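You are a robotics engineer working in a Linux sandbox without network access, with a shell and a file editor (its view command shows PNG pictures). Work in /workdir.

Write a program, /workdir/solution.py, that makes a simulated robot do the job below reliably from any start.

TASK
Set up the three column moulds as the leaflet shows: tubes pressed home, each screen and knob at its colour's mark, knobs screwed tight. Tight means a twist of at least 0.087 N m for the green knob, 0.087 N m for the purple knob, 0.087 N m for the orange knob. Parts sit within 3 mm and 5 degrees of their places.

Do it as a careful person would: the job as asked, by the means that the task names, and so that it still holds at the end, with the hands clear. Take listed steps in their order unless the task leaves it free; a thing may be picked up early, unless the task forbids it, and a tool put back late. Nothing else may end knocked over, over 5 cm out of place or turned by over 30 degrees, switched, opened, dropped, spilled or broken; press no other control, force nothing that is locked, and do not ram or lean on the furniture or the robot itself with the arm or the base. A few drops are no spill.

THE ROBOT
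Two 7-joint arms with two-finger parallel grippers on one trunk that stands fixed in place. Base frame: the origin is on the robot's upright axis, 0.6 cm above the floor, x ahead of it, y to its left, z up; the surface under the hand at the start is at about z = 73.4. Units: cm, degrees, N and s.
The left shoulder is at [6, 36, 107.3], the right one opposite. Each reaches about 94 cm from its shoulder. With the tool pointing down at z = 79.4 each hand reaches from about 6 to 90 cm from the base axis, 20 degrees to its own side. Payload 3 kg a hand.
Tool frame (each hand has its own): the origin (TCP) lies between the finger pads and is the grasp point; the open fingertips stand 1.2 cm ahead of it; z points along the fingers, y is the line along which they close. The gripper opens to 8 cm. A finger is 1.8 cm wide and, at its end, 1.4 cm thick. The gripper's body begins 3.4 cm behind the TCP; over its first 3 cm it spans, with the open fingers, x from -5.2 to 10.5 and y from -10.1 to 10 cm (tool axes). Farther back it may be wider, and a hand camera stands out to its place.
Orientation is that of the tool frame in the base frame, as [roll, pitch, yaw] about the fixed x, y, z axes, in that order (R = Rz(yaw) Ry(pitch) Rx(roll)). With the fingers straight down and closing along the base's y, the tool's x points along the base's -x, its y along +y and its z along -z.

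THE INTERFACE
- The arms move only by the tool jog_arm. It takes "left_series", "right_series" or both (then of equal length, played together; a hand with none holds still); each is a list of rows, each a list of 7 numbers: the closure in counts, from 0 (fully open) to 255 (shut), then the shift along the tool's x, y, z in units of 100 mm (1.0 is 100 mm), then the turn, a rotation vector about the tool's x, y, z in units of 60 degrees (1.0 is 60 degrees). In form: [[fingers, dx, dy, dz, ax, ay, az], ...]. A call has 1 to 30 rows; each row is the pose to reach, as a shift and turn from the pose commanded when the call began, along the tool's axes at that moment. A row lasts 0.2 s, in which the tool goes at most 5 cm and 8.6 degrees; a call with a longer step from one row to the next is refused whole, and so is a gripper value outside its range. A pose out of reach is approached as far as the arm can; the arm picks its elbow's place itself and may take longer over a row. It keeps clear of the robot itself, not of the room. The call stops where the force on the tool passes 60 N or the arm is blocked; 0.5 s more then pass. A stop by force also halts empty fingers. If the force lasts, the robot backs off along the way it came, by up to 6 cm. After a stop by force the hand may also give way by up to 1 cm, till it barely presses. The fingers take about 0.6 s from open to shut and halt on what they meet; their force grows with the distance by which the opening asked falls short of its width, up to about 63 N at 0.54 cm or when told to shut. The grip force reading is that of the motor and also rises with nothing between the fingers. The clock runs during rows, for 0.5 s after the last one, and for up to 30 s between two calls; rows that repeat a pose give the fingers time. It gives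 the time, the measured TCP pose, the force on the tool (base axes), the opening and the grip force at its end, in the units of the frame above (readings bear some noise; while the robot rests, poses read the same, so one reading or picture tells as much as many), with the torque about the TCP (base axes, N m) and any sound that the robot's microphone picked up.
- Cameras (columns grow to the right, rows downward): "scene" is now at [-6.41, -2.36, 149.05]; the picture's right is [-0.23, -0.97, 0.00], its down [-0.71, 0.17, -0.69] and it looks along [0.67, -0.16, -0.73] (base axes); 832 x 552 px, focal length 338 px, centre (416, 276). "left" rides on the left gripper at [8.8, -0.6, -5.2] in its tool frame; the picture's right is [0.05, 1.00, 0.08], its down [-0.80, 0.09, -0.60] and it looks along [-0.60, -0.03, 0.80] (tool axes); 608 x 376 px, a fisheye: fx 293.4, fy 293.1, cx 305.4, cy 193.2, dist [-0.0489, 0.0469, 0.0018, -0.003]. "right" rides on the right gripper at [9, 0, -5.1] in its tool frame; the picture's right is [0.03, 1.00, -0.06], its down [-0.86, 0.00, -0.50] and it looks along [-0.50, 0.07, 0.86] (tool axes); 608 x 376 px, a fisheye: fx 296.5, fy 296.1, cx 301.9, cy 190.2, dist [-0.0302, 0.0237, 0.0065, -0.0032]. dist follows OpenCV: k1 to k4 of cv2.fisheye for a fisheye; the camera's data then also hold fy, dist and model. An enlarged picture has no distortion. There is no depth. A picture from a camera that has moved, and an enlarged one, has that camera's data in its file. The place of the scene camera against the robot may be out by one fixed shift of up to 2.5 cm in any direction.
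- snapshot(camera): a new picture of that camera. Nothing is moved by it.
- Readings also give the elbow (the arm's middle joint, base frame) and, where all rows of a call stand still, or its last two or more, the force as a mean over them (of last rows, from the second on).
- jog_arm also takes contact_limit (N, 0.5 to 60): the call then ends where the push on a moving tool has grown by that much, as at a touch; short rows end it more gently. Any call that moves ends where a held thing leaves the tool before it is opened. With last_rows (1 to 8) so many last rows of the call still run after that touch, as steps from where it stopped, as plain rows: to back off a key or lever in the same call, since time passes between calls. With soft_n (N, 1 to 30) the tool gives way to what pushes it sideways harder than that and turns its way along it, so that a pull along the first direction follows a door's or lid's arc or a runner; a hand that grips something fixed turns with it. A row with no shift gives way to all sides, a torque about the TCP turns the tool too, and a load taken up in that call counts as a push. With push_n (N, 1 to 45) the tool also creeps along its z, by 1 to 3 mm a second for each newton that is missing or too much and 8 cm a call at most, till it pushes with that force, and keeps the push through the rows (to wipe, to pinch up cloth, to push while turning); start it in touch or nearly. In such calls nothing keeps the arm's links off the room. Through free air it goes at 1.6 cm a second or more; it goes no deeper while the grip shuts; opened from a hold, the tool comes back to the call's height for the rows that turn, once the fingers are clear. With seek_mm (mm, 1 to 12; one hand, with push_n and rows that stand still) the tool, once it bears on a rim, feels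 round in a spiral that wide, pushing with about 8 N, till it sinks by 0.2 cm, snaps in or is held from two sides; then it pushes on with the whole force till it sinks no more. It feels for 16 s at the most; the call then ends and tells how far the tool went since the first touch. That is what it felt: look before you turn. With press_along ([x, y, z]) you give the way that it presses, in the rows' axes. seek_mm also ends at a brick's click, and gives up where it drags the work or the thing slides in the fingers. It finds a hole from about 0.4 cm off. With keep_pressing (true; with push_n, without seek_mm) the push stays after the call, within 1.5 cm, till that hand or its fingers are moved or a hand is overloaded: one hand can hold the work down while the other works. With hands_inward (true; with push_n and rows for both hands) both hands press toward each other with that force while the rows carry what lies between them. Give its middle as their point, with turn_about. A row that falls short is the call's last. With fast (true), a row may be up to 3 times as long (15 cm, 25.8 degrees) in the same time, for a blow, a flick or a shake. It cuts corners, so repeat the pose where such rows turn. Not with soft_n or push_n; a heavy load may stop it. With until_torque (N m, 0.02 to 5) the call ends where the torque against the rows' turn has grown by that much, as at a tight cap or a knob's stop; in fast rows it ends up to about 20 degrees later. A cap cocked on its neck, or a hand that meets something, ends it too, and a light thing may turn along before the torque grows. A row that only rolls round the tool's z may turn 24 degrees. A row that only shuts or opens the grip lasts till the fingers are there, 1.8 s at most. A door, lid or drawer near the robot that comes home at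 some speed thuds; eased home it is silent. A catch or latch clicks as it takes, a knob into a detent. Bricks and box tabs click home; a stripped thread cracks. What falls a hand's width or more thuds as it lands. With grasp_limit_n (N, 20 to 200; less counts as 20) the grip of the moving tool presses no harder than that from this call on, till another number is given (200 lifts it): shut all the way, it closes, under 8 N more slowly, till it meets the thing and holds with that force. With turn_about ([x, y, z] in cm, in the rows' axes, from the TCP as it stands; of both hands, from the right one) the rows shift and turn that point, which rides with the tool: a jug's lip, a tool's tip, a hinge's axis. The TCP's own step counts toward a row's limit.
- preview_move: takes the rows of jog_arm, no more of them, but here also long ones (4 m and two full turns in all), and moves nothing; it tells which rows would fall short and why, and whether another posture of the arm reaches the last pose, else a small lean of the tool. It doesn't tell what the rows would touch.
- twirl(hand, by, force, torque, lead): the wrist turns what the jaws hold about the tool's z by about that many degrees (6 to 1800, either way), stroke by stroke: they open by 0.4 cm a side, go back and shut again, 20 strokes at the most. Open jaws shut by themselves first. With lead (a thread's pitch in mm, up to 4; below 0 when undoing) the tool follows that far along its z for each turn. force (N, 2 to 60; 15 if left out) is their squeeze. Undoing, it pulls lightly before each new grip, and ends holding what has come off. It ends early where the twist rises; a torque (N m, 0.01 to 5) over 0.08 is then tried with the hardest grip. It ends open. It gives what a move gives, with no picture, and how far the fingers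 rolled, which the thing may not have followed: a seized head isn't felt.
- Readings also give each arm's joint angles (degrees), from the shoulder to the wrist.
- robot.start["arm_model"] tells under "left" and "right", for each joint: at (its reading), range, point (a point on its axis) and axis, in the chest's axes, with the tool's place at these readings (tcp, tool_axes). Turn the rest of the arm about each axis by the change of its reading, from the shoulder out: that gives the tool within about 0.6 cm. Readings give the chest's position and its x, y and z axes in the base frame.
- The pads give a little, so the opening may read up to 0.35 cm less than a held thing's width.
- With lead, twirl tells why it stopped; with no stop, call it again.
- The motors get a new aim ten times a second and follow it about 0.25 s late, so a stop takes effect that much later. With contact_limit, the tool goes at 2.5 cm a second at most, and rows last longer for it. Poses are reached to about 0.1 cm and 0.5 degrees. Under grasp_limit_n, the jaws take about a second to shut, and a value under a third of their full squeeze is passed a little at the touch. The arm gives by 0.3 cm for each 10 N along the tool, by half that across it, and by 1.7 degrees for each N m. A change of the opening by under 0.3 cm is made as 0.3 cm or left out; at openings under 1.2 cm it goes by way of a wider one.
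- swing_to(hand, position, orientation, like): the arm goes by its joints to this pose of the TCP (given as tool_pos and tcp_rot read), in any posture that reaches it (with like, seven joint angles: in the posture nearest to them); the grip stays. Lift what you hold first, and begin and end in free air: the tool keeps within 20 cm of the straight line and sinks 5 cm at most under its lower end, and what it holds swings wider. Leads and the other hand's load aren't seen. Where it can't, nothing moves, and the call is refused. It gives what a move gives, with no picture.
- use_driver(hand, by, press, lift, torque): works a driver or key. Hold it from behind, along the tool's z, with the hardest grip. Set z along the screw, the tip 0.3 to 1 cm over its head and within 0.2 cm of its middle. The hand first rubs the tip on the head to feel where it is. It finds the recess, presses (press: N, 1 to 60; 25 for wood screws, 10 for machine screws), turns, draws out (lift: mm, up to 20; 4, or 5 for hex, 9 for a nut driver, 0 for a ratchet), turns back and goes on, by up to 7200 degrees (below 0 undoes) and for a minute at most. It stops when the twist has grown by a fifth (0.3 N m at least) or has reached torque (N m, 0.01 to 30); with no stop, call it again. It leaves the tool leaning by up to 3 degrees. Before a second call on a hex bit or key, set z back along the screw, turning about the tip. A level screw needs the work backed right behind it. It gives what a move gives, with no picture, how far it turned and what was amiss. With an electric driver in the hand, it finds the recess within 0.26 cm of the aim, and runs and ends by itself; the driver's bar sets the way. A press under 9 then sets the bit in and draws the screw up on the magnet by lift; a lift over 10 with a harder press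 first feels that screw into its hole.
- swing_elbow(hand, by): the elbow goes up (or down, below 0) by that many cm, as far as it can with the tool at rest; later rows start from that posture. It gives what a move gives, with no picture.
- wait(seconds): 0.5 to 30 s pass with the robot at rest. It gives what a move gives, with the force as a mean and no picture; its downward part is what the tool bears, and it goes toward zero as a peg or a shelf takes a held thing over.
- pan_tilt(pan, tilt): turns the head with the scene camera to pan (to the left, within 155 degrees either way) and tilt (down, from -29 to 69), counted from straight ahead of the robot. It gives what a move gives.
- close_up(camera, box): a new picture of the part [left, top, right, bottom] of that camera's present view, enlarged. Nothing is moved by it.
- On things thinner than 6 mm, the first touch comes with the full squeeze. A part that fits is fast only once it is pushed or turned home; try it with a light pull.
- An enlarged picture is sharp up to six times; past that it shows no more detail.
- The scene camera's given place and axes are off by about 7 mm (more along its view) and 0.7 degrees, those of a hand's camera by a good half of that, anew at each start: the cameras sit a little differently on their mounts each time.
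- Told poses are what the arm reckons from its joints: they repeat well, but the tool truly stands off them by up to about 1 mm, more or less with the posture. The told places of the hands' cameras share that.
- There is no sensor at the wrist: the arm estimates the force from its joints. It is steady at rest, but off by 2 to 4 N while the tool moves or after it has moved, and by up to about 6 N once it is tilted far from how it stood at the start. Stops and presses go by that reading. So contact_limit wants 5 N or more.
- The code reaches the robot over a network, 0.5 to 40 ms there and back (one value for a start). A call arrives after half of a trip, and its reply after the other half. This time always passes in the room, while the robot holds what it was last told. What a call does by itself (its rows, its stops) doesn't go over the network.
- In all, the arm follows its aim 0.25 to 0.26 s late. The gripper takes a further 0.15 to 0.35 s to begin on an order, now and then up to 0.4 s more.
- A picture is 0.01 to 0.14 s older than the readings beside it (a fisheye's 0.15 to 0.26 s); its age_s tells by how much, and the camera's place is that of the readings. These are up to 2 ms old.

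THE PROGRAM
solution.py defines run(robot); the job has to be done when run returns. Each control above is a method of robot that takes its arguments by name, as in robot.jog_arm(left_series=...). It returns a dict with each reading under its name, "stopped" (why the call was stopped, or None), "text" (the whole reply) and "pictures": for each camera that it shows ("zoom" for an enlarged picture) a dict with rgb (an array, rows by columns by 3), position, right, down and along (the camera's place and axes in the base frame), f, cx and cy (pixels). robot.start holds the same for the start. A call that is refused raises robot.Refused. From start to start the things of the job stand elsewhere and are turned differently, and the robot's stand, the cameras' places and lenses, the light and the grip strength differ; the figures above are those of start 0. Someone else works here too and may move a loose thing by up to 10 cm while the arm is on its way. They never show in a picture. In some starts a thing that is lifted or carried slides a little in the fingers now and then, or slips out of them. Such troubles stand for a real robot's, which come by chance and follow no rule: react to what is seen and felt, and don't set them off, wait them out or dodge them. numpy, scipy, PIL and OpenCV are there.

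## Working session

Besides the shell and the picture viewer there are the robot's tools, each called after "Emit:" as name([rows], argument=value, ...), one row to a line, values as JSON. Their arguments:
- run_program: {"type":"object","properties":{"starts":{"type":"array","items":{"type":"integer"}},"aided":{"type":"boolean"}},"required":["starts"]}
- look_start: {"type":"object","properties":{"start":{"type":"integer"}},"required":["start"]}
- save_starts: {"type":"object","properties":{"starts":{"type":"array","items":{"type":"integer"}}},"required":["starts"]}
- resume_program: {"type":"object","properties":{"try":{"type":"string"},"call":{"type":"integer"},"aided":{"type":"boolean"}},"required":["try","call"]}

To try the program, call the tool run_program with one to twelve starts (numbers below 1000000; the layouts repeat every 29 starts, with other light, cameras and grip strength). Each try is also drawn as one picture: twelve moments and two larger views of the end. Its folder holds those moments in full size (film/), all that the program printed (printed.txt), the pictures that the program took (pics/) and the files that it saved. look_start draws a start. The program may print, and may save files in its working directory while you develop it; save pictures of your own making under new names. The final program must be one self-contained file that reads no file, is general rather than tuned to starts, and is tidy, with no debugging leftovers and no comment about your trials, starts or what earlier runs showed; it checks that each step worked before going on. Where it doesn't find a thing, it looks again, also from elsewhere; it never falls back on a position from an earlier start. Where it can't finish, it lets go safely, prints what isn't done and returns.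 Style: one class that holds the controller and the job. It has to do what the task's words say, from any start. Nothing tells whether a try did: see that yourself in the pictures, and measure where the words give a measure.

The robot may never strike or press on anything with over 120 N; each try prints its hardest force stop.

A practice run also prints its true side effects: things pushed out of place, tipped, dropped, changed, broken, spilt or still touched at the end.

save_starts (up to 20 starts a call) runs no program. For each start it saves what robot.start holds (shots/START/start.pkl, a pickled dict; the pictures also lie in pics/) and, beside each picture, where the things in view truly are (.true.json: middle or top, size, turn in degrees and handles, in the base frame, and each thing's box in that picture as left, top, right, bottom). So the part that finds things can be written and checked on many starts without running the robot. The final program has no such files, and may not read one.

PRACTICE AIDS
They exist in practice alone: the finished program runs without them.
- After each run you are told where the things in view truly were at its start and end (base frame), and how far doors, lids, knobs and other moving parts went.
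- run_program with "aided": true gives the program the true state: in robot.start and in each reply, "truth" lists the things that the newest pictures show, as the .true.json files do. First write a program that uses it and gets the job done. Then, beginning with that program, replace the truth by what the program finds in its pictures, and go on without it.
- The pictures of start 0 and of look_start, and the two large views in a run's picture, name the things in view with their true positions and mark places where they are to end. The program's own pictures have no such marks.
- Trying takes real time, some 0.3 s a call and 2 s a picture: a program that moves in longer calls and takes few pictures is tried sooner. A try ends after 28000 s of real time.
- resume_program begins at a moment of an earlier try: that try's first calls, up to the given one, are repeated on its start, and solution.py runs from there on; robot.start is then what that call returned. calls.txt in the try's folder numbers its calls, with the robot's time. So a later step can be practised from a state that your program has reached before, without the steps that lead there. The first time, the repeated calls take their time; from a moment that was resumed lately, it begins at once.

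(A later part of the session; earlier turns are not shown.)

```bash
cd /workdir && cat src/b_vision.py
```

```text
def told_pose(picture):
    pose = frame(picture["position"])
    pose[:3, :3] = Rotation.from_matrix(np.array([picture[k] for k in ("right", "down", "along")]).T).as_matrix()
    return pose


def picture_box(lens, pose, points):
    """The part of a camera's plain picture that takes in the points, as [left, top, right, bottom]."""
    local = (points - pose[:3, 3]) @ pose[:3, :3]
    off_axis = np.radians(angle_between(local, UP))
    radius = off_axis * np.polyval([*lens["dist"][::-1], 1], off_axis ** 2) if "dist" in lens else np.tan(off_axis)
    pixels = (lens["cx"], lens["cy"]) + lens["f"] * radius[:, None] * unit(local[:, :2])
    size = np.array(np.shape(lens["rgb"])[1::-1])
    low = np.clip(pixels.min(0) - 3, 0, size - 30)
    return np.r_[low, np.clip(pixels.max(0) + 3, low + 30, size)].round().astype(int).tolist()


def make_view(picture, correction):
    """An enlarged picture with its corrected camera pose and its colour gradients."""
    rgb = np.asarray(picture["rgb"], np.float32)
    tone = cv2.GaussianBlur(np.log(rgb + 25), (0, 0), 1.0)
    gx, gy = (cv2.Sobel(tone, cv2.CV_32F, *order, scale=1 / 8) for order in ((1, 0), (0, 1)))
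    grain = max(float(np.percentile(np.sqrt((gx ** 2 + gy ** 2).sum(2)), 30)), 0.0015)
    told = told_pose(picture)
    return Record(told=told, pose=told @ correction, f=picture["f"], rgb=rgb, gx=gx, gy=gy, grain=grain,
                  centre=np.array([picture["cx"], picture["cy"]]) - 0.5, fields={}, blockers=[])


def project(view, points, camera=None):
    camera = view.pose if camera is None else camera
    local = (points - camera[:3, 3]) @ camera[:3, :3]
    return view.centre + view.f * local[..., :2] / np.maximum(local[..., 2:], 0.1)


def in_picture(view, pixels):
    return ((pixels > 3) & (pixels < np.array(view.rgb.shape[1::-1]) - 4)).all(-1)


def sample(image, pixels):
    flat = pixels.reshape(-1, 2)
    padded = np.zeros((-(-len(flat) // 1024) * 1024, 2), np.float32)
    padded[:len(flat)] = np.clip(flat, -9, 9999)
    values = cv2.remap(image, padded.reshape(-1, 1024, 2), None, cv2.INTER_LINEAR)
    return values.reshape(len(padded), -1)[:len(flat)].reshape(*pixels.shape[:-1], -1)


def tone_at(view, points):
    """The typical log colour at these points."""
    return np.log(np.median(sample(view.rgb, project(view, points)), axis=0) + 8)


def hue_match(tone, colour):
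    """1 for a strong colour of just that hue, about 0 for a grey."""
    tint = tone - tone.mean()
    return tint @ HUES[colour] / max(np.linalg.norm(tint), 0.3)


def hidden(points, eye, solids):
    """Which points the solids of a round thing hide from the eye, all in that thing's frame."""
    ray = unit(eye - points)
    rise = np.where(abs(ray[:, 2]) < 1e-6, 1e-6, ray[:, 2])
    nearest = -(points[:, :2] * ray[:, :2]).sum(1) / ((ray[:, :2] ** 2).sum(1) + 1e-12)
    result = np.zeros(len(points), bool)
    for inner, outer, low, high in solids:
        a, b = (low + 0.02 - points[:, 2]) / rise, (high - 0.02 - points[:, 2]) / rise
        enter, leave = np.maximum(np.minimum(a, b), 0), np.maximum(a, b)
        first, last, least = (np.linalg.norm(points[:, :2] + t[:, None] * ray[:, :2], axis=1)
                              for t in (enter, leave, np.clip(nearest, enter, leave)))
        result |= (leave > enter) & (least < outer - 0.02) & (np.maximum(first, last) > inner + 0.02)
    return result


def outline(shape, eye, step):
    """Points on the edges of a shape that an eye in its frame can see, and the edges' directions there."""
    points, tangents = [], []
    facing, distance = np.arctan2(eye[1], eye[0]), np.hypot(eye[0], eye[1])
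    for radius, height in shape.rims:
        points.append(circle(radius, height, max(6, int(2 * np.pi * max(radius, 0.6) / step)), facing))
        tangents.append(np.cross(UP, points[-1]) / radius)
    for (radius, low, high), side in itertools.product(shape.walls, (-1, 1)):
        if distance > 1.05 * radius:
            angle = facing + side * np.arccos(radius / distance)
            heights = np.linspace(low, high, int((high - low) / step) + 3)[1:-1]
            points.append(grid([radius * np.cos(angle)], [radius * np.sin(angle)], heights))
            tangents.append(np.tile(UP, (len(heights), 1)))
    points, tangents = np.vstack(points), np.vstack(tangents)
    seen = ~hidden(points, eye, shape.solids)
    return points[seen], tangents[seen]


def visible_outline(view, camera, shape, pose, step):
    """The outline without what lies outside the picture or behind the view's blockers."""
    points, tangents = outline(shape, apply(np.linalg.inv(pose), camera[:3, 3]), step)
    seen = in_picture(view, project(view, apply(pose, points), camera))
    for blocker, solids in view.blockers:
        inverse = np.linalg.inv(blocker)
        seen &= ~hidden(apply(inverse @ pose, points), apply(inverse, camera[:3, 3]), solids)
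    return points[seen], tangents[seen], (seen.mean(), seen.sum() * step)


def pixels_and_normals(view, points, tangents, camera=None):
    pixels = project(view, points, camera)
    along = unit(project(view, points + 0.02 * tangents, camera) - pixels)
    return pixels, along[..., ::-1] * (-1, 1)


def edge_field(view, blur):
    """At each pixel, the doubled direction of the edge nearby, as long as that edge is distinct."""
    blur = max(0.6, round(blur * 2) / 2)
    if blur not in view.fields:
        xx, yy, xy = (cv2.GaussianBlur((a * b).sum(2), (0, 0), blur)
                      for a, b in ((view.gx, view.gx), (view.gy, view.gy), (view.gx, view.gy)))
        view.fields[blur] = np.dstack([xx - yy, 2 * xy]) / (xx + yy + (2.5 * view.grain) ** 2)[..., None]
    return view.fields[blur]


def match(view, shape, poses, step):
    """How well the picture's edges agree with the shape at each of many poses, which lie a step apart."""
    local = (np.linalg.inv(view.pose) @ poses).astype(np.float32)
    eyes = -np.einsum("nji,nj->ni", local[:, :3, :3], local[:, :3, 3])
    eye = np.array([np.median(np.hypot(eyes[:, 0], eyes[:, 1])), 0, np.median(eyes[:, 2])])
    points, tangents = (a.T.astype(np.float32) for a in outline(shape, eye, shape.radius / 4))
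    facing = frame(turn=np.outer(np.degrees(np.arctan2(eyes[:, 1], eyes[:, 0])), UP))
    local = local @ facing.astype(np.float32)
    field = edge_field(view, 0.35 * step * view.f / np.linalg.norm(eye))
    scores = []
    for some in np.array_split(local, len(local) // 1000 + 1):
        turn = some[:, :3, :3].reshape(-1, 3)
        at = (turn @ points).reshape(len(some), 3, -1) + some[:, :3, 3:]
        along = (turn @ tangents).reshape(at.shape)
        flat = at[:, :2] / np.maximum(at[:, 2:], 0.1)
        dx, dy = (along[:, k] - flat[:, k] * along[:, 2] for k in (0, 1))
        seen = sample(field, np.swapaxes(flat, 1, 2) * view.f + view.centre.astype(np.float32))
        agreement = (seen[..., 0] * (dy * dy - dx * dx) - seen[..., 1] * 2 * dx * dy) / (dx * dx + dy * dy + 1e-9)
        scores.append(agreement.mean(1))
    return np.concatenate(scores)


def peaks(scores, poses, count, apart):
    """The best-scoring poses that lie apart from each other."""
    scores, best = scores.copy(), []
    while len(best) < count and scores.max() > 0.15:
        best.append(poses[scores.argmax()])
        scores[np.linalg.norm(poses[:, :3, 3] - best[-1][:3, 3], axis=1) < apart] = 0
    return best


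def edges_near(view, pixels, normals, width):
    """Offsets along each normal at which the picture has an edge of that direction, and their strengths."""
    offsets = span(width + 1, 0.5)
    at = pixels[:, None] + offsets[:, None] * normals[:, None]
    gx, gy = sample(view.gx, at), sample(view.gy, at)
    nx, ny = normals[:, 0, None, None], normals[:, 1, None, None]
    strength = np.linalg.norm(gx * nx + gy * ny, axis=2) / view.grain
    skew = np.linalg.norm(gx * ny - gy * nx, axis=2)[:, 2:-2] / view.grain
    before, here, after = strength[:, :-4], strength[:, 2:-2], strength[:, 4:]
    is_edge = (here >= strength[:, 1:-3]) & (here > strength[:, 3:-1]) & (here > 2.5) & (here > 2 * skew)
    fine = np.clip(0.5 * (before - after) / np.minimum(before - 2 * here + after, -1e-9), -0.5, 0.5)
    return np.where(is_edge, offsets[2:-2] + fine, 1e4), np.clip(here, 1, 30)


def fit(sightings, spread, widths=(0.25, 0.15, 0.1, 0.06)):
    """Adjusts values, expected within `spread` of zero, till outlines lie on the pictures' edges.

    sightings(values) lists (view, camera pose, shape, pose). Gives the values and, for each sighting,
    the share of its visible outline that lies on an edge, and the share and length that are visible.
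    """
    values, prior = np.zeros(len(spread)), np.diag(1 / np.square(spread))
    for width in widths:
        nudged = [sightings(values + 1e-4 * row) for row in np.eye(len(values))]
        terms, visible = {}, []
        for k, (view, camera, shape, pose) in enumerate(sightings(values)):
            points, tangents, share = visible_outline(view, camera, shape, pose, shape.radius / 16)
            visible.append(share)
            if len(points) < 8:
                continue
            pixels, normals = pixels_and_normals(view, apply(pose, points), tangents @ pose[:3, :3].T, camera)
            cm = np.maximum((apply(pose, points) - camera[:3, 3]) @ camera[:3, 2], 3)[:, None] / view.f
            offsets, strengths = edges_near(view, pixels, normals, max(2.0, width / np.median(cm)))
            slopes = np.stack([((project(view, apply(other[k][3], points), other[k][1]) - pixels) * normals).sum(1)
                               for other in nudged], 1) / 1e-4
            terms[k] = (slopes * cm, offsets * cm, 2 * np.log(strengths), np.maximum(width / 2.5, 0.8 * cm))
        change, support = np.zeros(len(values)), np.zeros(len(visible))
        for _ in range(6):
            normal, pull = prior.copy(), -prior @ (values + change)
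            for k, (slopes, offsets, merit, scale) in terms.items():
                misses = offsets - (slopes @ change)[:, None]
                miss = np.take_along_axis(misses, ((misses / scale) ** 2 - merit).argmin(1)[:, None], 1)
                weighted = slopes / (1 + (miss / scale) ** 2) ** 2 / 0.06 ** 2
                normal += weighted.T @ slopes
                pull += weighted.T @ miss[:, 0]
                support[k] = np.mean(abs(miss) < 1.5 * scale)
            change += np.linalg.solve(normal, pull)
        values += change
    return values, support, np.array(visible)


def fit_pose(view, shape, pose, spread, pivot=None):
    """Refines a pose by shifts and turns along the axes of a pivot frame (by default, the base axes)."""
    pivot = frame(pose[:3, 3]) if pivot is None else pivot
    relative = np.linalg.inv(pivot) @ pose

    def moved(values):
        return pivot @ frame(values[:3], values[3:]) @ relative

    values, support, visible = fit(lambda v: [(view, view.pose, shape, moved(v))], np.maximum(spread, 1e-3))
    return Record(pose=moved(values), support=support[0], visible=visible[0, 0], length=visible[0, 1])


def locate(view, shape, pose, spread, pivot=None):
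    """Finds a thing that is expected within about twice the spread of a pose."""
    pivot = frame(pose[:3, 3]) if pivot is None else pivot
    steps = grid(*(span(2 * value, step) for value, step in zip(spread, (0.15, 0.15, 0.15, 2, 2, 2))))
    poses = pivot @ frame(steps[:, :3], steps[:, 3:]) @ np.linalg.inv(pivot) @ pose
    found = [fit_pose(view, shape, start, spread, pivot)
             for start in [pose] + peaks(match(view, shape, poses, 0.15), poses, 3, 0.3)]
    best = max(found, key=lambda sighting: sighting.support)
    return best if best.support > found[0].support + 0.05 else found[0]


def colour_of(view, shape, pose):
    tone = tone_at(view, apply(pose, circle(*shape.paint)))
    colour = max(HUES, key=lambda name: hue_match(tone, name))
    return colour if hue_match(tone, colour) > 0.55 else None


def fallen_poses(kind, size):
    """The ways that a part lies on the table other than upright: on its side, by heading, or upside down."""
    shape = scaled_shape(kind, size)
    if kind == "screen":
        lying = frame(shape.radius * UP, (0, 90 + np.degrees(np.arctan((shape.radius - 0.3) / shape.height)), 0))
    else:
        lying = frame((-shape.height / 2, 0, shape.radius), (0, 90, 0))
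    headings = np.arange(0, {"tube": 180, "guide": 0}.get(kind, 360), 7.5)
    poses = [frame(turn=heading * UP) @ lying for heading in headings]
    return poses + ([] if kind in ("tube", "screen") else [frame(shape.height * UP, (180, 0, 0))])


def table_spread(pose, shift):
    """How far a part that rests on a level surface may be from where it is thought to be."""
    return (shift, shift, 0.03, 0, 0, 0 if abs(pose[2, 2]) > 0.9 else 4)


def find_parts(view, kind, size, spots, rests, step):
    """Sightings of parts of one kind that rest in one of the given ways at one of the spots."""
    shape, sightings = scaled_shape(kind, size), []
    places = frame(spots)
    scores = np.array([match(view, shape, places @ rest, step) for rest in rests])
    for pose in peaks(scores.max(0), places @ np.array(rests)[scores.argmax(0)], 8, 1.5):
        found = fit_pose(view, shape, pose, table_spread(pose, 0.4))
        found.kind, found.colour = kind, colour_of(view, shape, found.pose) if kind in COLOURED else None
        if is_convincing(found) and found.visible > 0.7 and (found.colour or kind not in COLOURED):
            sightings.append(found)
    return sightings


def is_convincing(sighting):
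    return sighting.support > (0.48 if sighting.kind == "tube" else 0.58)


def axis_of(part, size):
    return apply(part.pose, np.outer(np.linspace(0, SHAPES[part.kind]["height"] * size, 9), UP))


def overlaps(part, others, size):
    axis = cKDTree(axis_of(part, size))
    return any(axis.query(axis_of(other, size))[0].min() < max(STEPS[part.kind].width, STEPS[other.kind].width, 2) / 2
               for other in others)


def ring_poses(x, y, z, heading, size):
    """The three seats of a base plate, from left to right, scaled to the kit's size."""
    plate = frame((x, y, z), heading * UP) @ np.diag([size, size, size, 1])
    return plate @ frame(grid([0], [PLATE.spacing, 0, -PLATE.spacing], [0]))


def find_plate(view, middle, half, size):
    """Position and heading of the row of three rings as this view shows it, or None."""
    poses = frame(middle + grid(span(half[0], 0.25), span(half[1], 0.25), [0]))
    eye, guesses, best = view.pose[:3, 3], [], (0.68, None)
    for scale in (0.94, 1.0, 1.06):
        spots = [pose[:3, 3] for pose in peaks(match(view, scaled_shape("ring", scale * size), poses, 0.3), poses, 9, 3)]
        for left, right in itertools.permutations(spots, 2):
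            centre, (dx, dy, _) = (left + right) / 2, left - right
            looks = np.hypot(dx, dy) / (2 * PLATE.spacing * size)
            if dy > 0 and abs(looks - 1) < 0.15 and min(np.linalg.norm(spots - centre, axis=1)) < 1:
                guesses.append(np.r_[eye + (centre - eye) / looks, np.degrees(np.arctan2(-dx, dy))])
    for guess in guesses:
        values, support, _ = fit(lambda v: [(view, view.pose, scaled_shape("ring", 1), pose)
                                            for pose in ring_poses(*(guess + v), size)],
                                 (2, 2, 2, 3), (0.4, 0.25, 0.15, 0.1))
        if support.mean() > best[0] and support.min() > 0.5:
            best = (support.mean(), guess + values)
    return best[1]


def calibrate(seen, guess):
    """Fits the plate (x, y, z, heading, size) and the error of each camera's told pose to views of the rings.

    seen lists (camera, view, ring poses as that view alone shows them).
    """
    cameras = sorted({camera for camera, _, _ in seen})
    spread = np.concatenate([(3, 3, 3, 5, 0.1)] + [(1.6, 1.6, 2.2, 0.7, 0.7, 0.7) if camera == "scene"
                                                   else (0.5, 0.5, 1.0, 0.4, 0.4, 0.4) for camera in cameras])

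    def unpack(values):
        return ring_poses(*(guess + values[:5])), {
            camera: frame(*error) for camera, error in zip(cameras, values[5:].reshape(-1, 2, 3))}

    def misses(values):
        rings, errors = unpack(values)
        top = [SHAPES["ring"]["height"] * UP]
        return np.concatenate([values / spread] + [
            (project(view, apply(rings, top), view.told @ errors[camera]) - project(view, apply(alone, top))).ravel()
            / view.f * np.linalg.norm(view.pose[:3, 3] - guess[:3]) / 0.04 for camera, view, alone in seen])

    def sightings(values):
        rings, errors = unpack(rough + values)
        return [(view, view.told @ errors[camera], scaled_shape("ring", 1), ring)
                for camera, view, _ in seen for ring in rings]

    rough = least_squares(misses, np.zeros(len(spread))).x
    best = rough + fit(sightings, spread, (0.2, 0.15, 0.1))[0]
    return guess + best[:5], unpack(best)[1]


def map_table(view, height, silhouettes):
    """Points of bare table, and points that cover whatever stands on it besides the given outlines.

    Along each bearing from the camera, a long stretch that is not of the table's colour is a standing thing.
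    """
    eye = view.pose[:3, 3]
    bearings, ranges = np.radians(np.arange(-52, 36, 0.5)), np.arange(45, 190, 0.5)
    outward = np.c_[np.cos(bearings), np.sin(bearings), 0 * bearings]
    points = np.r_[eye[:2], height] + outward[:, None] * ranges[:, None]
    pixels = project(view, points)
    covered = np.zeros(view.rgb.shape[:2], np.float32)
    for corners in silhouettes:
        cv2.fillConvexPoly(covered, cv2.convexHull(np.int32(project(view, corners))), 1)
    known = sample(cv2.dilate(covered, np.ones((9, 9))), pixels)[..., 0] > 0
    tone = np.log(sample(cv2.GaussianBlur(view.rgb, (0, 0), 1.5), pixels) + 8)
    tone -= np.median(tone[in_work_area(points, -12) & ~known], axis=0)
    light = tone.mean(-1)
    foreign = ((np.linalg.norm(tone - light[..., None], axis=-1) > 0.13) | (light > 0.25) | (light < -0.7)) & ~known
    standing = cv2.morphologyEx(cv2.morphologyEx(np.uint8(foreign), cv2.MORPH_CLOSE, np.ones((3, 7))),
                                cv2.MORPH_OPEN, np.ones((5, 17))) > 0
    walls = [np.zeros((0, 3))]
    for k in range(0, len(bearings), 2):
        feet = np.flatnonzero(standing[k, 1:] & ~standing[k, :-1] & (points[k, 1:, 0] > np.mean(WORK_AREA.x)))
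        if len(feet):
            far = feet[0] + np.argmin(np.r_[standing[k, feet[0] + 1:], False])
            rise = np.arange(0, min((eye[2] - height) * (1 - ranges[feet[0]] / ranges[far]), 29), 2.0)
            walls.append(points[k, feet[0]] + np.outer(rise, UP + 0.27 * outward[k]))
    patches = cv2.connectedComponents(cv2.erode(np.uint8(~foreign & (light > -0.35) | known), np.ones((17, 25))))[1]
    bare = (patches == 1 + np.bincount(patches.ravel(), minlength=2)[1:].argmax()) & in_work_area(points)
    return points[::4, ::6][bare[::4, ::6]], np.vstack(walls)


def in_work_area(points, margin=0.0):
    low, high = np.transpose([WORK_AREA.x, WORK_AREA.y])
    return ((points[..., :2] > low - margin) & (points[..., :2] < high + margin)).all(-1)
```

```bash
cd /workdir && cat src/c_plan.py && sed -n 1,330p src/d_job.py
```

```text
def read_arm(start, hand):
    """The lengths of an arm and the range of its last joint."""
    model = start["arm_model"][hand]
    points, axis = np.array(model["point"]), np.array(model["tool_axes"][2])
    shoulder, elbow, wrist = points[0], points[3], points[4]
    return Record(shoulder=start["chest position"] + shoulder @ np.array(start["chest axes"]),
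                  side=np.sign(shoulder[1]), roll=np.array(model["range"][6]),
                  upper=np.linalg.norm(elbow - shoulder), fore=np.linalg.norm(wrist - elbow),
                  hand=(model["tcp"] - wrist) @ axis, offset=np.linalg.norm(np.cross(model["tcp"] - wrist, axis)),
                  crank=np.arccos(abs(unit(wrist - elbow) @ model["axis"][4])))


def posture(arm, tools):
    """The elbow-up posture for each tool pose: balls that enclose the forearm, and what is left of its ranges."""
    axis = tools[:, :3, 2]
    knuckle = tools[:, :3, 3] - arm.hand * axis
    heading, above = unit((knuckle - arm.shoulder) * (1, 1, 0)), UP
    for _ in range(4):
        across = unit(np.cross(axis, np.cross(heading + 0.3 * above, axis)))
        wrist = knuckle - arm.offset * across
        reach = np.linalg.norm(wrist - arm.shoulder, axis=1)
        line = unit(wrist - arm.shoulder)
        above = unit(UP - line * line[:, 2:])
        bend = np.arccos(np.clip((arm.fore ** 2 + reach ** 2 - arm.upper ** 2) / (2 * arm.fore * reach), -1, 1))
        heading = line * np.cos(bend + arm.crank)[:, None] - above * np.sin(bend + arm.crank)[:, None]
    hinge = np.cross(across, axis)
    twist = angle_between(hinge, np.cross(above, line))
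    flex = angle_between(heading, axis) * np.sign((heading * across).sum(1))
    roll = arm.side * np.degrees(np.arctan2(-(tools[:, :3, 0] * hinge).sum(1), -(tools[:, :3, 0] * across).sum(1)))
    roll = wrapped(roll - arm.roll.mean())
    stretch = arm.fore + arm.upper - reach
    slack = np.min([stretch - 0.5, reach - 30, (flex + 12 - twist / 2) / 8, (150 - flex) / 8,
                    (85 - twist) / 25, (np.ptp(arm.roll) / 2 - 12 - abs(roll)) / 8], axis=0)
    balls = [knuckle + step * axis for step in (-3, 3, 8)] + [wrist - step * heading for step in (0, 7, 14, 21, 28)]
    balls += [wrist - step * heading - 7.5 * arm.side * hinge for step in (2, 9, 16)]
    return Record(slack=slack, stretch=stretch, roll=-arm.side * roll, balls=np.stack(balls, 1))


def within_reach(arm, tools):
    """The tool poses, drawn in where they would straighten the arm, since a straight elbow may lock."""
    lack = np.maximum(0.12 - posture(arm, tools).stretch, 0)
    return frame(lack[:, None] * unit(arm.shoulder - tools[:, :3, 3])) @ tools


def pointing(position, azimuth, lean):
    """A tool pose with the fingers down, leaning toward the azimuth; the camera is on the opposite side."""
    return frame(position, np.multiply.outer(azimuth, UP)) @ frame(turn=np.multiply.outer(180.0 - lean, (0, 1, 0)))


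def surface(kind, size):
    """Points that cover a part closely enough to keep the hand off it."""
    shape = scaled_shape(kind, size)
    rings = list(shape.rims) + [(radius, height) for radius, low, high in shape.walls
                                for height in np.arange(low + 1.5, high, 1.5)]
    return np.vstack([circle(radius, height, 12 if radius > 1 else 4) for radius, height in rings])


def finger_boxes(gap):
    return [((-0.9, low, back), (0.9, low + thickness, front))
            for thickness, back, front in ((1.8, -0.8, 1.2), (2.7, -3.4, -0.8))
            for low in (gap / 2, -gap / 2 - thickness)]


def part_boxes(kind, size):
    """Boxes in a part's own frame that enclose it."""
    shape = scaled_shape(kind, size)
    sections = [(shape.radius, 2.0), (0.3, shape.height)] if kind == "screen" else [(shape.radius, shape.height)]
    return [((-radius, -radius, 0), (radius, radius, height)) for radius, height in sections]


def box_distance(poses, boxes, points):
    """For each pose, how far the boxes in its frame stay from the nearest of the points."""
    boxes = np.asarray(boxes, np.float32)
    nearest = np.full(len(poses), 9.0)
    for k in np.array_split(np.arange(len(poses)), len(poses) // 48 + 1):
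        offsets = (points - poses[k, None, :3, 3]).astype(np.float32)
        near = ((offsets ** 2).sum(2) < (np.linalg.norm(abs(boxes).max((0, 1))) + 3) ** 2).any(0)
        x, y, z = np.einsum("npj,nji->inp", offsets[:, near], poses[k, :3, :3].astype(np.float32), optimize=True)
        for (cx, cy, cz), (hx, hy, hz) in zip(boxes.mean(1), np.ptp(boxes, axis=1) / 2):
            outside = np.maximum(np.maximum(abs(x - cx) - hx, abs(y - cy) - hy), abs(z - cz) - hz)
            nearest[k] = np.minimum(nearest[k], outside.min(1, initial=9.0))
    return nearest


def lowest(poses, boxes):
    corners = np.vstack([grid(*np.transpose(box)) for box in boxes])
    return (poses[:, 2, :3] @ corners.T).min(1) + poses[:, 2, 3]


def room(arm, tools, gap, obstacles, table):
    """What is left at each tool pose of the arm's ranges and of the margins to the obstacles; below 0 is too little."""
    stance, fingers = posture(arm, tools), finger_boxes(gap)
    left = np.min([stance.slack, lowest(tools, HAND_BOXES) - table - 0.7, 50 * (lowest(tools, fingers) - table - 0.15),
                   stance.balls[..., 2].min(1) - table - ARM_RADIUS - 1], axis=0)
    k = left > -0.5
    if k.any():
        balls = cKDTree(obstacles).query(stance.balls[k], distance_upper_bound=12)[0].min(1)
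        left[k] = np.min([left[k], balls - ARM_RADIUS - 1.5, box_distance(tools[k], HAND_BOXES, obstacles) - 1.0,
                          2 * (box_distance(tools[k], fingers, obstacles) - 0.4)], axis=0)
    left[~k] -= 5
    return left


def grasps_for(kind, size):
    """The (height, lean) of each grasp at which the part stays clear of the gripper's body."""
    grasps = grid(np.array(STEPS[kind].grips) * size, sorted({sign * lean for lean in LEANS for sign in (-1, 1)}))
    tools = pointing(np.outer(grasps[:, 0], UP), 0 * grasps[:, 0], grasps[:, 1])
    return grasps[box_distance(tools, HAND_BOXES, surface(kind, size)) > 0.3]


def stances(arm, pose, grasps, rises, gap, obstacles, table, steepest, picking=False):
    """Tool poses for a part at a pose, by grasp and by azimuth round its axis, with the room and cost of each."""
    x, y, _ = (pose[:3, 3] - arm.shoulder) @ pose[:3, :3]
    azimuths = np.arange(0, 360, AZIMUTH_STEP) + (np.degrees(np.arctan2(y, x)) if abs(pose[2, 2]) > 0.9 else 0)
    height, lean = np.repeat(grasps, len(azimuths), axis=0).T
    tools = pose @ pointing(np.outer(height, UP), np.tile(azimuths, len(grasps)), lean)
    # Near the end of the arm's reach or near the table, the tips of the pads take the part.
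    if picking:
        inward = unit(np.cross(tools[:, :3, 1], np.cross((arm.shoulder - pose[:3, 3]) * (1, 1, 0), tools[:, :3, 1])))
        tools[:, :3, 3] += inward * (np.clip(1.3 - posture(arm, tools).stretch, 0, 0.65) * (abs(lean) > 25))[:, None]
    tools[:, 2, 3] += np.clip(table + 0.3 - lowest(tools, finger_boxes(gap)), 0, 0.6)
    tilt, least = angle_between(tools[:, :3, 2], -UP), -SQUEEZE if picking else 0
    left = np.where((tilt < steepest) & (abs(tools[:, 2, 1]) < 0.15), 9.0, -9.0)
    for rise in rises:
        k = left > least
        if k.any():
            left[k] = np.minimum(left[k], room(arm, raised(tools[k], rise), gap, obstacles, table))
    cost = tilt / 12 + 1.5 * np.clip(1.5 - left, 0, 2) ** 2 + abs(posture(arm, tools).roll + 30 * arm.side) / 120
    cost = np.where(left > least, cost + 20 * np.maximum(-left, 0), np.inf)
    shape = (len(grasps), len(azimuths))
    return Record(tools=tools.reshape(*shape, 4, 4), room=left.reshape(shape), cost=cost.reshape(shape))


def straight(start, goal, step):
    """Poses at most a step apart on the straight way between two poses that are turned much alike."""
    shift, turn = goal[:3, 3] - start[:3, 3], turn_of(np.linalg.inv(start) @ goal)
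    count = int(max(np.linalg.norm(shift) / step, np.linalg.norm(turn) / 6)) + 1
    share = np.arange(1, count + 1)[:, None] / count
    return frame(share * shift) @ start @ frame(turn=share * turn)


def sweep(arm, start, goal):
    """Like `straight`, for any two poses: the hand rolls the way that its last joint allows."""
    ends = np.array([start, goal])
    leans = np.array([turn_onto(-UP, end[:3, 2]) for end in ends])
    level = frame(turn=-leans) @ ends
    yaw = np.diff(np.degrees(np.arctan2(level[:, 1, 0], level[:, 0, 0])))[0]
    x, y, _ = (ends[:, :3, 3] - arm.shoulder).T
    likely = np.diff(np.degrees(np.arctan2(y, x)) - posture(arm, ends).roll)[0]
    yaw = likely + wrapped(yaw - likely)
    shift = goal[:3, 3] - start[:3, 3]
    count = int(max(np.linalg.norm(shift) / 3.5, (abs(yaw) + np.linalg.norm(leans[1] - leans[0])) / 7)) + 1
    share = np.arange(1, count + 1)[:, None] / count
    level[0, :3, 3] = 0
    return (frame(start[:3, 3] + share * shift, leans[0] + share * (leans[1] - leans[0]))
            @ frame(turn=share * yaw * UP) @ level[0])


def route(arm, start, goal, gap, obstacles, table, load=None):
    """A short and clear way up, across and down between two tool poses, or None.

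    A load, given as (its boxes, its pose in the tool frame), is carried low; an empty hand keeps above all parts.
    """
    def drawn_in(pose, distance):
        return frame(distance * unit((arm.shoulder - pose[:3, 3]) * (1, 1, 0))) @ pose

    ends = np.array([start[:3, 3], goal[:3, 3]])
    floor = ends[:, 2].min() if load or np.ptp(ends[:, :2], axis=0).max() < 2 else table + 20
    detours = grid([0, 12], [0, 12], np.arange(floor, max(table + 40, floor + 1), 2.5))
    at_ends = np.clip(room(arm, np.array([start, goal]), gap, obstacles, table), -SQUEEZE, 0) - 0.02
    best = (-0.7, None)
    for first, last, level in detours[np.argsort(detours @ (1, 1, 2), kind="stable")]:
        leave, arrive = drawn_in(start, first), drawn_in(goal, last)
        over = [raised(pose, max(level - pose[2, 3], 0)) for pose in (leave, arrive)]
        legs = [(start, leave), (leave, over[0]), over, (over[1], arrive), (arrive, goal)]
        # Each corner is repeated, so that the arm does not cut it.
        path = np.vstack([np.vstack([sweep(arm, *leg) if leg is over else straight(*leg, 2.2), [leg[1]]])
                          for leg in legs if leg is over or not np.allclose(*leg)])
        left = room(arm, path, gap, obstacles, table)
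        away = np.linalg.norm(path[:, None, :2, 3] - ends[:, :2], axis=2)
        if load and left.min() > -1:
            k = np.convolve(away.min(1) > 0.1, np.ones(3))[1:-1] > 0
            left[k] = np.minimum(left[k], box_distance(path[k] @ load[1], load[0], obstacles) - 1.0)
        wanted = np.minimum((at_ends + away / 4).min(1), 1.0)
        merit = ((left - wanted) / (1 + np.maximum(wanted, 0))).min()
        if merit > 0:
            return path
        if merit > best[0] + 0.05:
            best = (merit, path)
    return best[1]


def first_roomy(moves):
    """The first move that needs no squeezing in; failing that, the first of all, or None."""
    first = None
    for move in moves:
        if move.room >= 0:
            return move
        first = first or move
    return first


def next_kind(seat):
    return next((kind for kind in STEPS if kind not in seat.parts), None)


def fits(part, seat):
    return part.colour in (None, seat.colour)


class MouldSetter:
    """The controller of both arms, what it knows of the table, and the job."""

    def __init__(self, robot):
        self.robot = robot
        self.state = dict(robot.start)
        self.arms = {hand: read_arm(robot.start, hand) for hand in ("right", "left")}
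        self.openings = dict.fromkeys(self.arms, FULL_GAP)
        self.lenses = dict(robot.start["pictures"])
        self.mounts = {hand: np.linalg.inv(self.tool(hand)) @ told_pose(self.lenses[hand]) for hand in self.arms}
        self.corrections = dict.fromkeys(self.lenses, np.eye(4))
        self.table, self.size, self.plate = TABLE_HEIGHT, 0.98, None
        self.fixtures, self.bare = np.zeros((1, 3)), None
        self.seats, self.loose, self.doubted, self.dropped = [], [], [], set()
        self.held, self.hardest_push, self.snaps = None, 45, 0
        self.chance = np.random.default_rng(0)

    # The job

    def run(self):
        try:
            self.find_seats()
            self.survey()
            for kind in STEPS:
                self.do_step(kind)
        except Exception as error:
            print(f"Stopped: {error}.")
            import traceback; traceback.print_exc(); self.log('CRASH', traceback.format_exc())  #dev
        self.recover()
        for seat in self.seats:
            missing = [kind for kind in STEPS if kind not in seat.parts]
            if missing:
                print(f"Not done: the {seat.colour} mould lacks its {', '.join(missing)}.")
            elif not seat.tight:
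                print(f"Not done: the {seat.colour} knob is not tight.")
        if self.seats and all(seat.tight for seat in self.seats):
            print("All three moulds are set up.")

    def do_step(self, kind):
        """Fits a part of this kind to every mould that is ready for it."""
        at_a_loss = 0
        for _ in range(20):
            ready = [seat for seat in self.seats if next_kind(seat) == kind]
            slack = [seat for seat in self.seats if "knob" in seat.parts and not seat.tight and seat.tries < 3]
            try:
                if slack:
                    self.tighten(slack[0])
                elif ready and at_a_loss < 3:
                    at_a_loss += 1
                    move = self.choose_move(kind, ready)
                    at_a_loss = 0
                    self.log_move(move)  #dev
                    self.pick(move)
                    self.place(move)
                else:
                    return
            except Setback as setback:
                print(f"Looking again: {setback}.")
                self.log('SETBACK', setback)  #dev
                self.recover()
                self.survey()

    def pick(self, move):
        hand, part = move.hand, move.part
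        width = STEPS[part.kind].width * self.size
        self.openings[hand] = self.gap_for(part.kind, picking=True)
        self.travel(hand, raised(move.pick, HOVER))
        self.doubted.append(part)
        found = self.examine(hand, part, table_spread(part.pose, 0.7))
        if not found:
            raise Setback(f"the {part.kind} is not where it was seen")
        grasp = found.pose @ np.linalg.inv(part.pose) @ move.pick
        part.pose = found.pose @ np.linalg.inv(part.pose) @ move.origin
        self.settle(hand, raised(grasp, HOVER - 1))
        if self.feel_toward(hand, grasp, 0.5) > 0.4:
            raise Setback(f"the fingers met something on the way to the {part.kind}")
        self.settle(hand, grasp)
        self.set_fingers(hand, 0, grasp_limit_n=45)
        self.log_state(hand, 'gripped %.2f' % width)  #dev
        if abs(self.gap(hand) - width) > 0.35:
            self.dropped.add(part.kind)
            raise Setback(f"the fingers did not close on the {part.kind}")
        self.doubted.pop()
        self.loose = [other for other in self.loose if other is not part]
        self.held = Record(hand=hand, part=part, pose=np.linalg.inv(self.tool(hand)) @ part.pose)
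        self.held.pose[1, 3] = 0
        self.follow(hand, straight(self.tool(hand), raised(grasp, HOVER), 1.5))

    def place(self, move):
        hand, part, seat = move.hand, move.part, move.seat
        entry, hover = self.heights_for(part.kind, seat)
        self.travel(hand, raised(move.place, hover))
        snaps = self.snaps
        for attempt in range(4):
            mouth, home = self.aim(move)
            self.settle(hand, raised(mouth, entry + 0.8))
            idle, deep_enough = self.force(hand), home[2, 3] + min(0.6 * entry, 0.6)
            short = self.feel_toward(hand, raised(mouth, max(entry - 2, -0.6)), 0.25)
            if short < 0.3 and entry > 1.4:
                self.feel_toward(hand, raised(home, -0.6), 0.5)
            self.log_state(hand, 'lowered %.2f' % (self.tool(hand)[2, 3] - home[2, 3]))  #dev
            if attempt and self.tool(hand)[2, 3] > deep_enough:
                self.push(hand, np.zeros((2, 6)), 10, seek_mm=4)
                self.unload(hand, idle)
                self.log_state(hand, 'sought %.2f' % (self.tool(hand)[2, 3] - home[2, 3]))  #dev
            if self.tool(hand)[2, 3] < deep_enough or not seat:
                break
            self.follow(hand, straight(self.tool(hand), raised(mouth, hover), 1.5))
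        else:
            raise Setback(f"the {part.kind} did not go into its place")
        if seat and part.kind == "tube":
            self.press_home(hand, idle, snaps)
            seat.pressed = True
        self.release(hand, self.gap_for(part.kind, picking=False))
        found = self.find_fitted(hand, seat) if seat else self.examine(hand, part, table_spread(part.pose, 0.7))
        if not found:
            self.dropped.add(part.kind)
            raise Setback(f"the {part.kind} did not stay where it was put")
        if seat:
            seat.parts[part.kind] = found
        else:
            self.loose.append(found)

    def aim(self, move):
        """Sees how the part sits in the fingers and where it goes: the tool poses in line with mouth and column."""
        hand, part, seat = move.hand, move.part, move.seat
        tool, shape = self.tool(hand), scaled_shape(part.kind, self.size)
        part.pose = tool @ self.held.pose
        entry = raised(move.goal, self.heights_for(part.kind, seat)[0] - 1)
        view = self.look(hand, np.vstack([self.points_of(part), apply(entry, circle(shape.radius + 0.7, 0))]))
        view.blockers = self.blockers(hand, part)
        found = locate(view, shape, part.pose, (0.3, 0.02, 0.5, 0.3, 4, 0.3), tool)
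        self.log_fit('in hand', found, part.pose, tool)  #dev
        if found.support > 0.4:
            part.pose, self.held.pose = found.pose, np.linalg.inv(tool) @ found.pose
        places = [move.goal[:3, 3]] * 2
        if seat:
            ring = Record(kind="ring", pose=frame(seat.position))
            top = list(seat.parts.values())[-1] if seat.parts else ring
            places = [np.r_[self.mouth_of(top, view, hand), move.goal[2, 3]]] * 2
            if part.kind == "guide":
                places[1] = np.r_[self.mouth_of(seat.parts["tube"], view, hand), move.goal[2, 3]]
        upright = frame(turn=turn_onto(part.pose[:3, 2], move.goal[:3, 2])) @ frame(-part.pose[:3, 3]) @ tool
        mouth, home = frame(places) @ upright
        if seat and part.kind == "guide":
            # The rod would reach the palm first, so the guide is let go just over the tube and slides the rest.
            tip = self.table + (STEPS["guide"].seat + STEPS["guide"].entry) * self.size
            home[2, 3] = max(home[2, 3], tip + HAND_BOXES[0][1][2] + 0.7)
        return mouth, home

    def mouth_of(self, part, view, hand):
        """Where this view shows the middle of the top of a fitted part."""
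        view.blockers = self.blockers(hand, part)
        found = locate(view, scaled_shape(part.kind, self.size), part.pose, (0.15, 0.15, 0.01, 0, 0, 0))
        self.log_fit('mouth ' + part.kind, found, part.pose)  #dev
        if found.support < 0.4 or np.linalg.norm(found.pose[:3, 3] - part.pose[:3, 3]) > 0.5:
            return part.pose[:2, 3]
        return (found.pose[:2, 3] + part.pose[:2, 3]) / 2

    def press_home(self, hand, idle, snaps):
        """Pushes the held tube harder step by step till it has snapped in or the push is beyond what any fit needs."""
        self.set_fingers(hand, 0, grasp_limit_n=200)
        for _ in range(22):
            snapped = self.snaps > snaps
            self.jog(hand, np.outer((0.5, 1), np.r_[-5 * ARM_GIVE * self.tool(hand)[2, :3], 0, 0, 0]))
            self.log_state(hand, 'press')  #dev
            if snapped or self.force(hand) - idle > 49:
                break
        self.unload(hand, idle)

    def tighten(self, seat):
        """Runs a knob down and tightens it, till it sinks no more and the twist is more than the task asks.

        Only friction keeps the screen from turning along, so the push on the knob sets the twist that it gets.
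        """
        seat.tries += 1
        stroke = self.plan_stroke(seat)
        self.log('stroke', stroke.hand, stroke.angle, stroke.tool[:3, 2])  #dev
        self.travel(stroke.hand, raised(stroke.tool, HOVER))
        knob = seat.parts.pop("knob")
        self.dropped.add("knob")
        running = self.turn_knob(stroke, 360 * THREAD.travel / THREAD.pitch, 15, readings=2)
        free, top = np.mean(running[:round(0.8 * len(running))]), self.feel_top(stroke)
        for push, wanted in [(36, 2 * THREAD.tight)] + [(45, 1.3 * THREAD.tight)] * 2 + [(45, THREAD.tight)] * 4:
            twist = np.mean(self.turn_knob(stroke, 400, push, readings=6)) - free
            before, top = top, self.feel_top(stroke)
            self.log('TWIST %.3f push %d top %.2f sank %.2f' % (twist, min(push, self.hardest_push), (top - self.table) / self.size, before - top))  #dev
            screwed_on = top < self.points_of(knob)[:, 2].max() - THREAD.travel / 2
            seat.tight = screwed_on and before - top < THREAD.pitch / 2 and twist > wanted
            if seat.tight:
                break
        seat.parts["knob"] = knob
        self.follow(stroke.hand, straight(self.tool(stroke.hand), raised(stroke.tool, HOVER), 1.5))
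        if not seat.tight:
            raise Setback(f"the {seat.colour} knob did not get tight")
        print(f"The {seat.colour} knob is tight, with a twist of about {twist:.2f} N m.")

    def turn_knob(self, stroke, angle, push, readings):
        """Turns a knob by at least an angle under a push; gives the last twists that were read in each stroke."""
        hand, axis, twists = stroke.hand, -stroke.tool[2, :3].round(6), []
        steps = max(int(stroke.angle / (22 if axis[2] == 1 else 8)) + 1, readings)
        rows = np.outer(np.arange(1, steps + 1) / steps * stroke.angle, np.r_[0, 0, 0, axis])
        pieces = [np.vstack([np.zeros((3, 6)), rows[:steps - readings + 1]])] + [rows[:1]] * (readings - 1)
        self.set_fingers(hand, self.gap_for("knob", picking=False))
        for _ in range(int(np.ceil(angle / stroke.angle))):
            self.settle(hand, stroke.tool, 0.12)
            idle, force = self.force(hand), min(push, self.hardest_push)
            self.set_fingers(hand, 0, grasp_limit_n=200)
            self.log_state(hand, 'regrip')  #dev
            if self.gap(hand) < 0.8 * STEPS["knob"].width * self.size:
                raise Setback("the knob is not between the fingers")
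            if push > 15: self.push(hand, np.zeros((3, 6)), force); self.log_state(hand, 'still %d' % force)  #dev
            for piece in pieces:
                self.push(hand, piece, min(force, self.hardest_push))
                self.log_state(hand, 'turned %d' % force)  #dev
                twists.append(self.state[f"{hand}_wrist_torque"][2])
                if self.tool(hand)[2, 3] < stroke.tool[2, 3] - 0.6:
                    # The pads slide down the knob under this push.
                    self.hardest_push = max(force - 5, 20)
            self.unload(hand, idle)
            self.set_fingers(hand, self.gap_for("knob", picking=False))
            self.jog(hand, -rows)
        return twists

    def feel_top(self, stroke):
        """The height of the knob's top, felt with the shut fingertips."""
        corners = apply(stroke.tool, grid((-0.9, 0.9), [0], [1.2]))
        tip = corners[corners[:, 2] < corners[:, 2].min() + 0.01].mean(0)
        above = frame(stroke.tool[:3, 3] + 1.8 * UP - tip) @ stroke.tool
        self.settle(stroke.hand, raised(stroke.tool, above[2, 3] - stroke.tool[2, 3]))
        self.set_fingers(stroke.hand, 0)
        self.settle(stroke.hand, above)
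        idle = self.force(stroke.hand)
        self.feel_toward(stroke.hand, raised(above, -2.4), 0.25)
        self.push(stroke.hand, np.zeros((4, 6)), 10)
        height = self.tool(stroke.hand)[2, 3] + tip[2] - stroke.tool[2, 3]
        self.log_state(stroke.hand, 'top')  #dev
        self.unload(stroke.hand, idle)
        self.settle(stroke.hand, raised(stroke.tool, above[2, 3] - stroke.tool[2, 3]))
        return height

    def recover(self):
        """Sets down what is held, opens the hands and takes them clear of the table."""
        for action in (self.set_down, self.rise, self.park, self.swing_clear):
            for hand in self.arms:
                try:
                    action(hand)
                except Setback as setback:
                    print(f"While clearing the {hand} hand: {setback}.")

    def set_down(self, hand):
        if self.held and self.held.hand == hand:
            tool, part = self.tool(hand), self.held.part
            part.pose = tool @ self.held.pose
            for spot in self.free_spots(part)[:1]:
                self.travel(hand, frame(spot + HOVER * UP - part.pose[:3, 3]) @ tool)
            self.feel_toward(hand, raised(self.tool(hand), -2 * HOVER), 0.5)

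    def rise(self, hand):
        if not self.is_parked(hand):
            self.release(hand, min(self.gap(hand) + 1.3, FULL_GAP))

    def swing_clear(self, hand):
        """Parks an arm that is caught in an awkward posture, by way of the posture it started in."""
        if not self.is_parked(hand):
            place = self.tool(hand)[:3, 3]
            place += 12 * unit(self.arms[hand].shoulder - place) + max(self.table + 32 - place[2], 0) * UP
            self.call("swing_to", hand=hand, position=place.tolist(), orientation=self.state[f"{hand}_tcp_rot"],
                      like=self.robot.start[f"{hand}_joint angles"])
            self.park(hand)

    def release(self, hand, gap):
        if self.held and self.held.hand == hand:
            self.held.part.pose = self.tool(hand) @ self.held.pose
            self.held = None
        self.set_fingers(hand, gap)
        self.follow(hand, straight(self.tool(hand), raised(self.tool(hand), HOVER), 1.5))

    # Planning

    def choose_move(self, kind, seats):
        """The easiest way to fit one part; failing that, to bring it within reach or to clear the way to it.

        Parts that the growing columns are about to shut off are fetched first.
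        """
        move = first_roomy(self.fetches([part for part in self.loose if self.gets_shut_off(part, kind)]))
        if move:
            return move
        parts = [part for part in self.loose if part.kind == kind and any(fits(part, seat) for seat in seats)]
        moves = [self.plan_move(part, [(self.home_of(kind, seat), seat) for seat in seats if fits(part, seat)])
                 for part in parts]
        move = first_roomy(itertools.chain(sorted(filter(None, moves), key=lambda one: one.cost), self.fetches(parts)))
        if not move:
            raise Setback(f"there is no clear way to take a {kind}" if parts else f"a {kind} is missing")
        return move

    def gets_shut_off(self, part, kind):
        columns = [apply(self.home_of(kind, seat), surface(kind, self.size)) for seat in self.seats]
        obstacles = np.vstack([self.obstacles(*self.loose)] + columns)
        return all(self.pick_stances(hand, part, part.pose, obstacles).room.max() < 0.4 for hand in self.arms)

    def fetches(self, parts):
        """Moves that stand one of the parts on a free spot, then moves that take a neighbour out of its way."""
        for part, keep_free in itertools.chain([(part, []) for part in parts], *map(self.hindrances, parts)):
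            spots = self.free_spots(part, keep_free)
            move = self.plan_move(part, [(frame(spot), None) for spot in spots])
            if not move and part.pose[2, 2] < 0.9:
                on_side = fallen_poses(part.kind, self.size)[:-1:12]
                move = self.plan_move(part, [(frame(spot) @ rest, None) for spot in spots[:2] for rest in on_side])
            if move:
                yield move

    def hindrances(self, part):
        """The loose parts that stand in the way of this part's best grasp, each with points that mark that way."""
        options = {hand: self.pick_stances(hand, part, part.pose, self.obstacles(*self.loose)) for hand in self.arms}
        hand = min(options, key=lambda name: options[name].cost.min())
        arm, k, gap = self.arms[hand], options[hand].cost.argmin(), self.gap_for(part.kind, picking=True)
        if np.isfinite(options[hand].cost).any():
            tools = raised(options[hand].tools.reshape(-1, 4, 4)[k], np.array([0, HOVER]))
            lane = [*apply(tools[0], circle(9, -8)), *posture(arm, tools).balls[0]]
            needed = min(options[hand].room.flat[k], 0) - 0.01
            for other in self.loose:
                if other is not part and room(arm, tools, gap, self.points_of(other), self.table).min() < needed:
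                    yield other, lane

    def pick_stances(self, hand, part, pose, obstacles):
        return stances(self.arms[hand], pose, grasps_for(part.kind, self.size), (0, HOVER),
                       self.gap_for(part.kind, picking=True), obstacles, self.table, 60, picking=True)

    def plan_move(self, part, goals):
```

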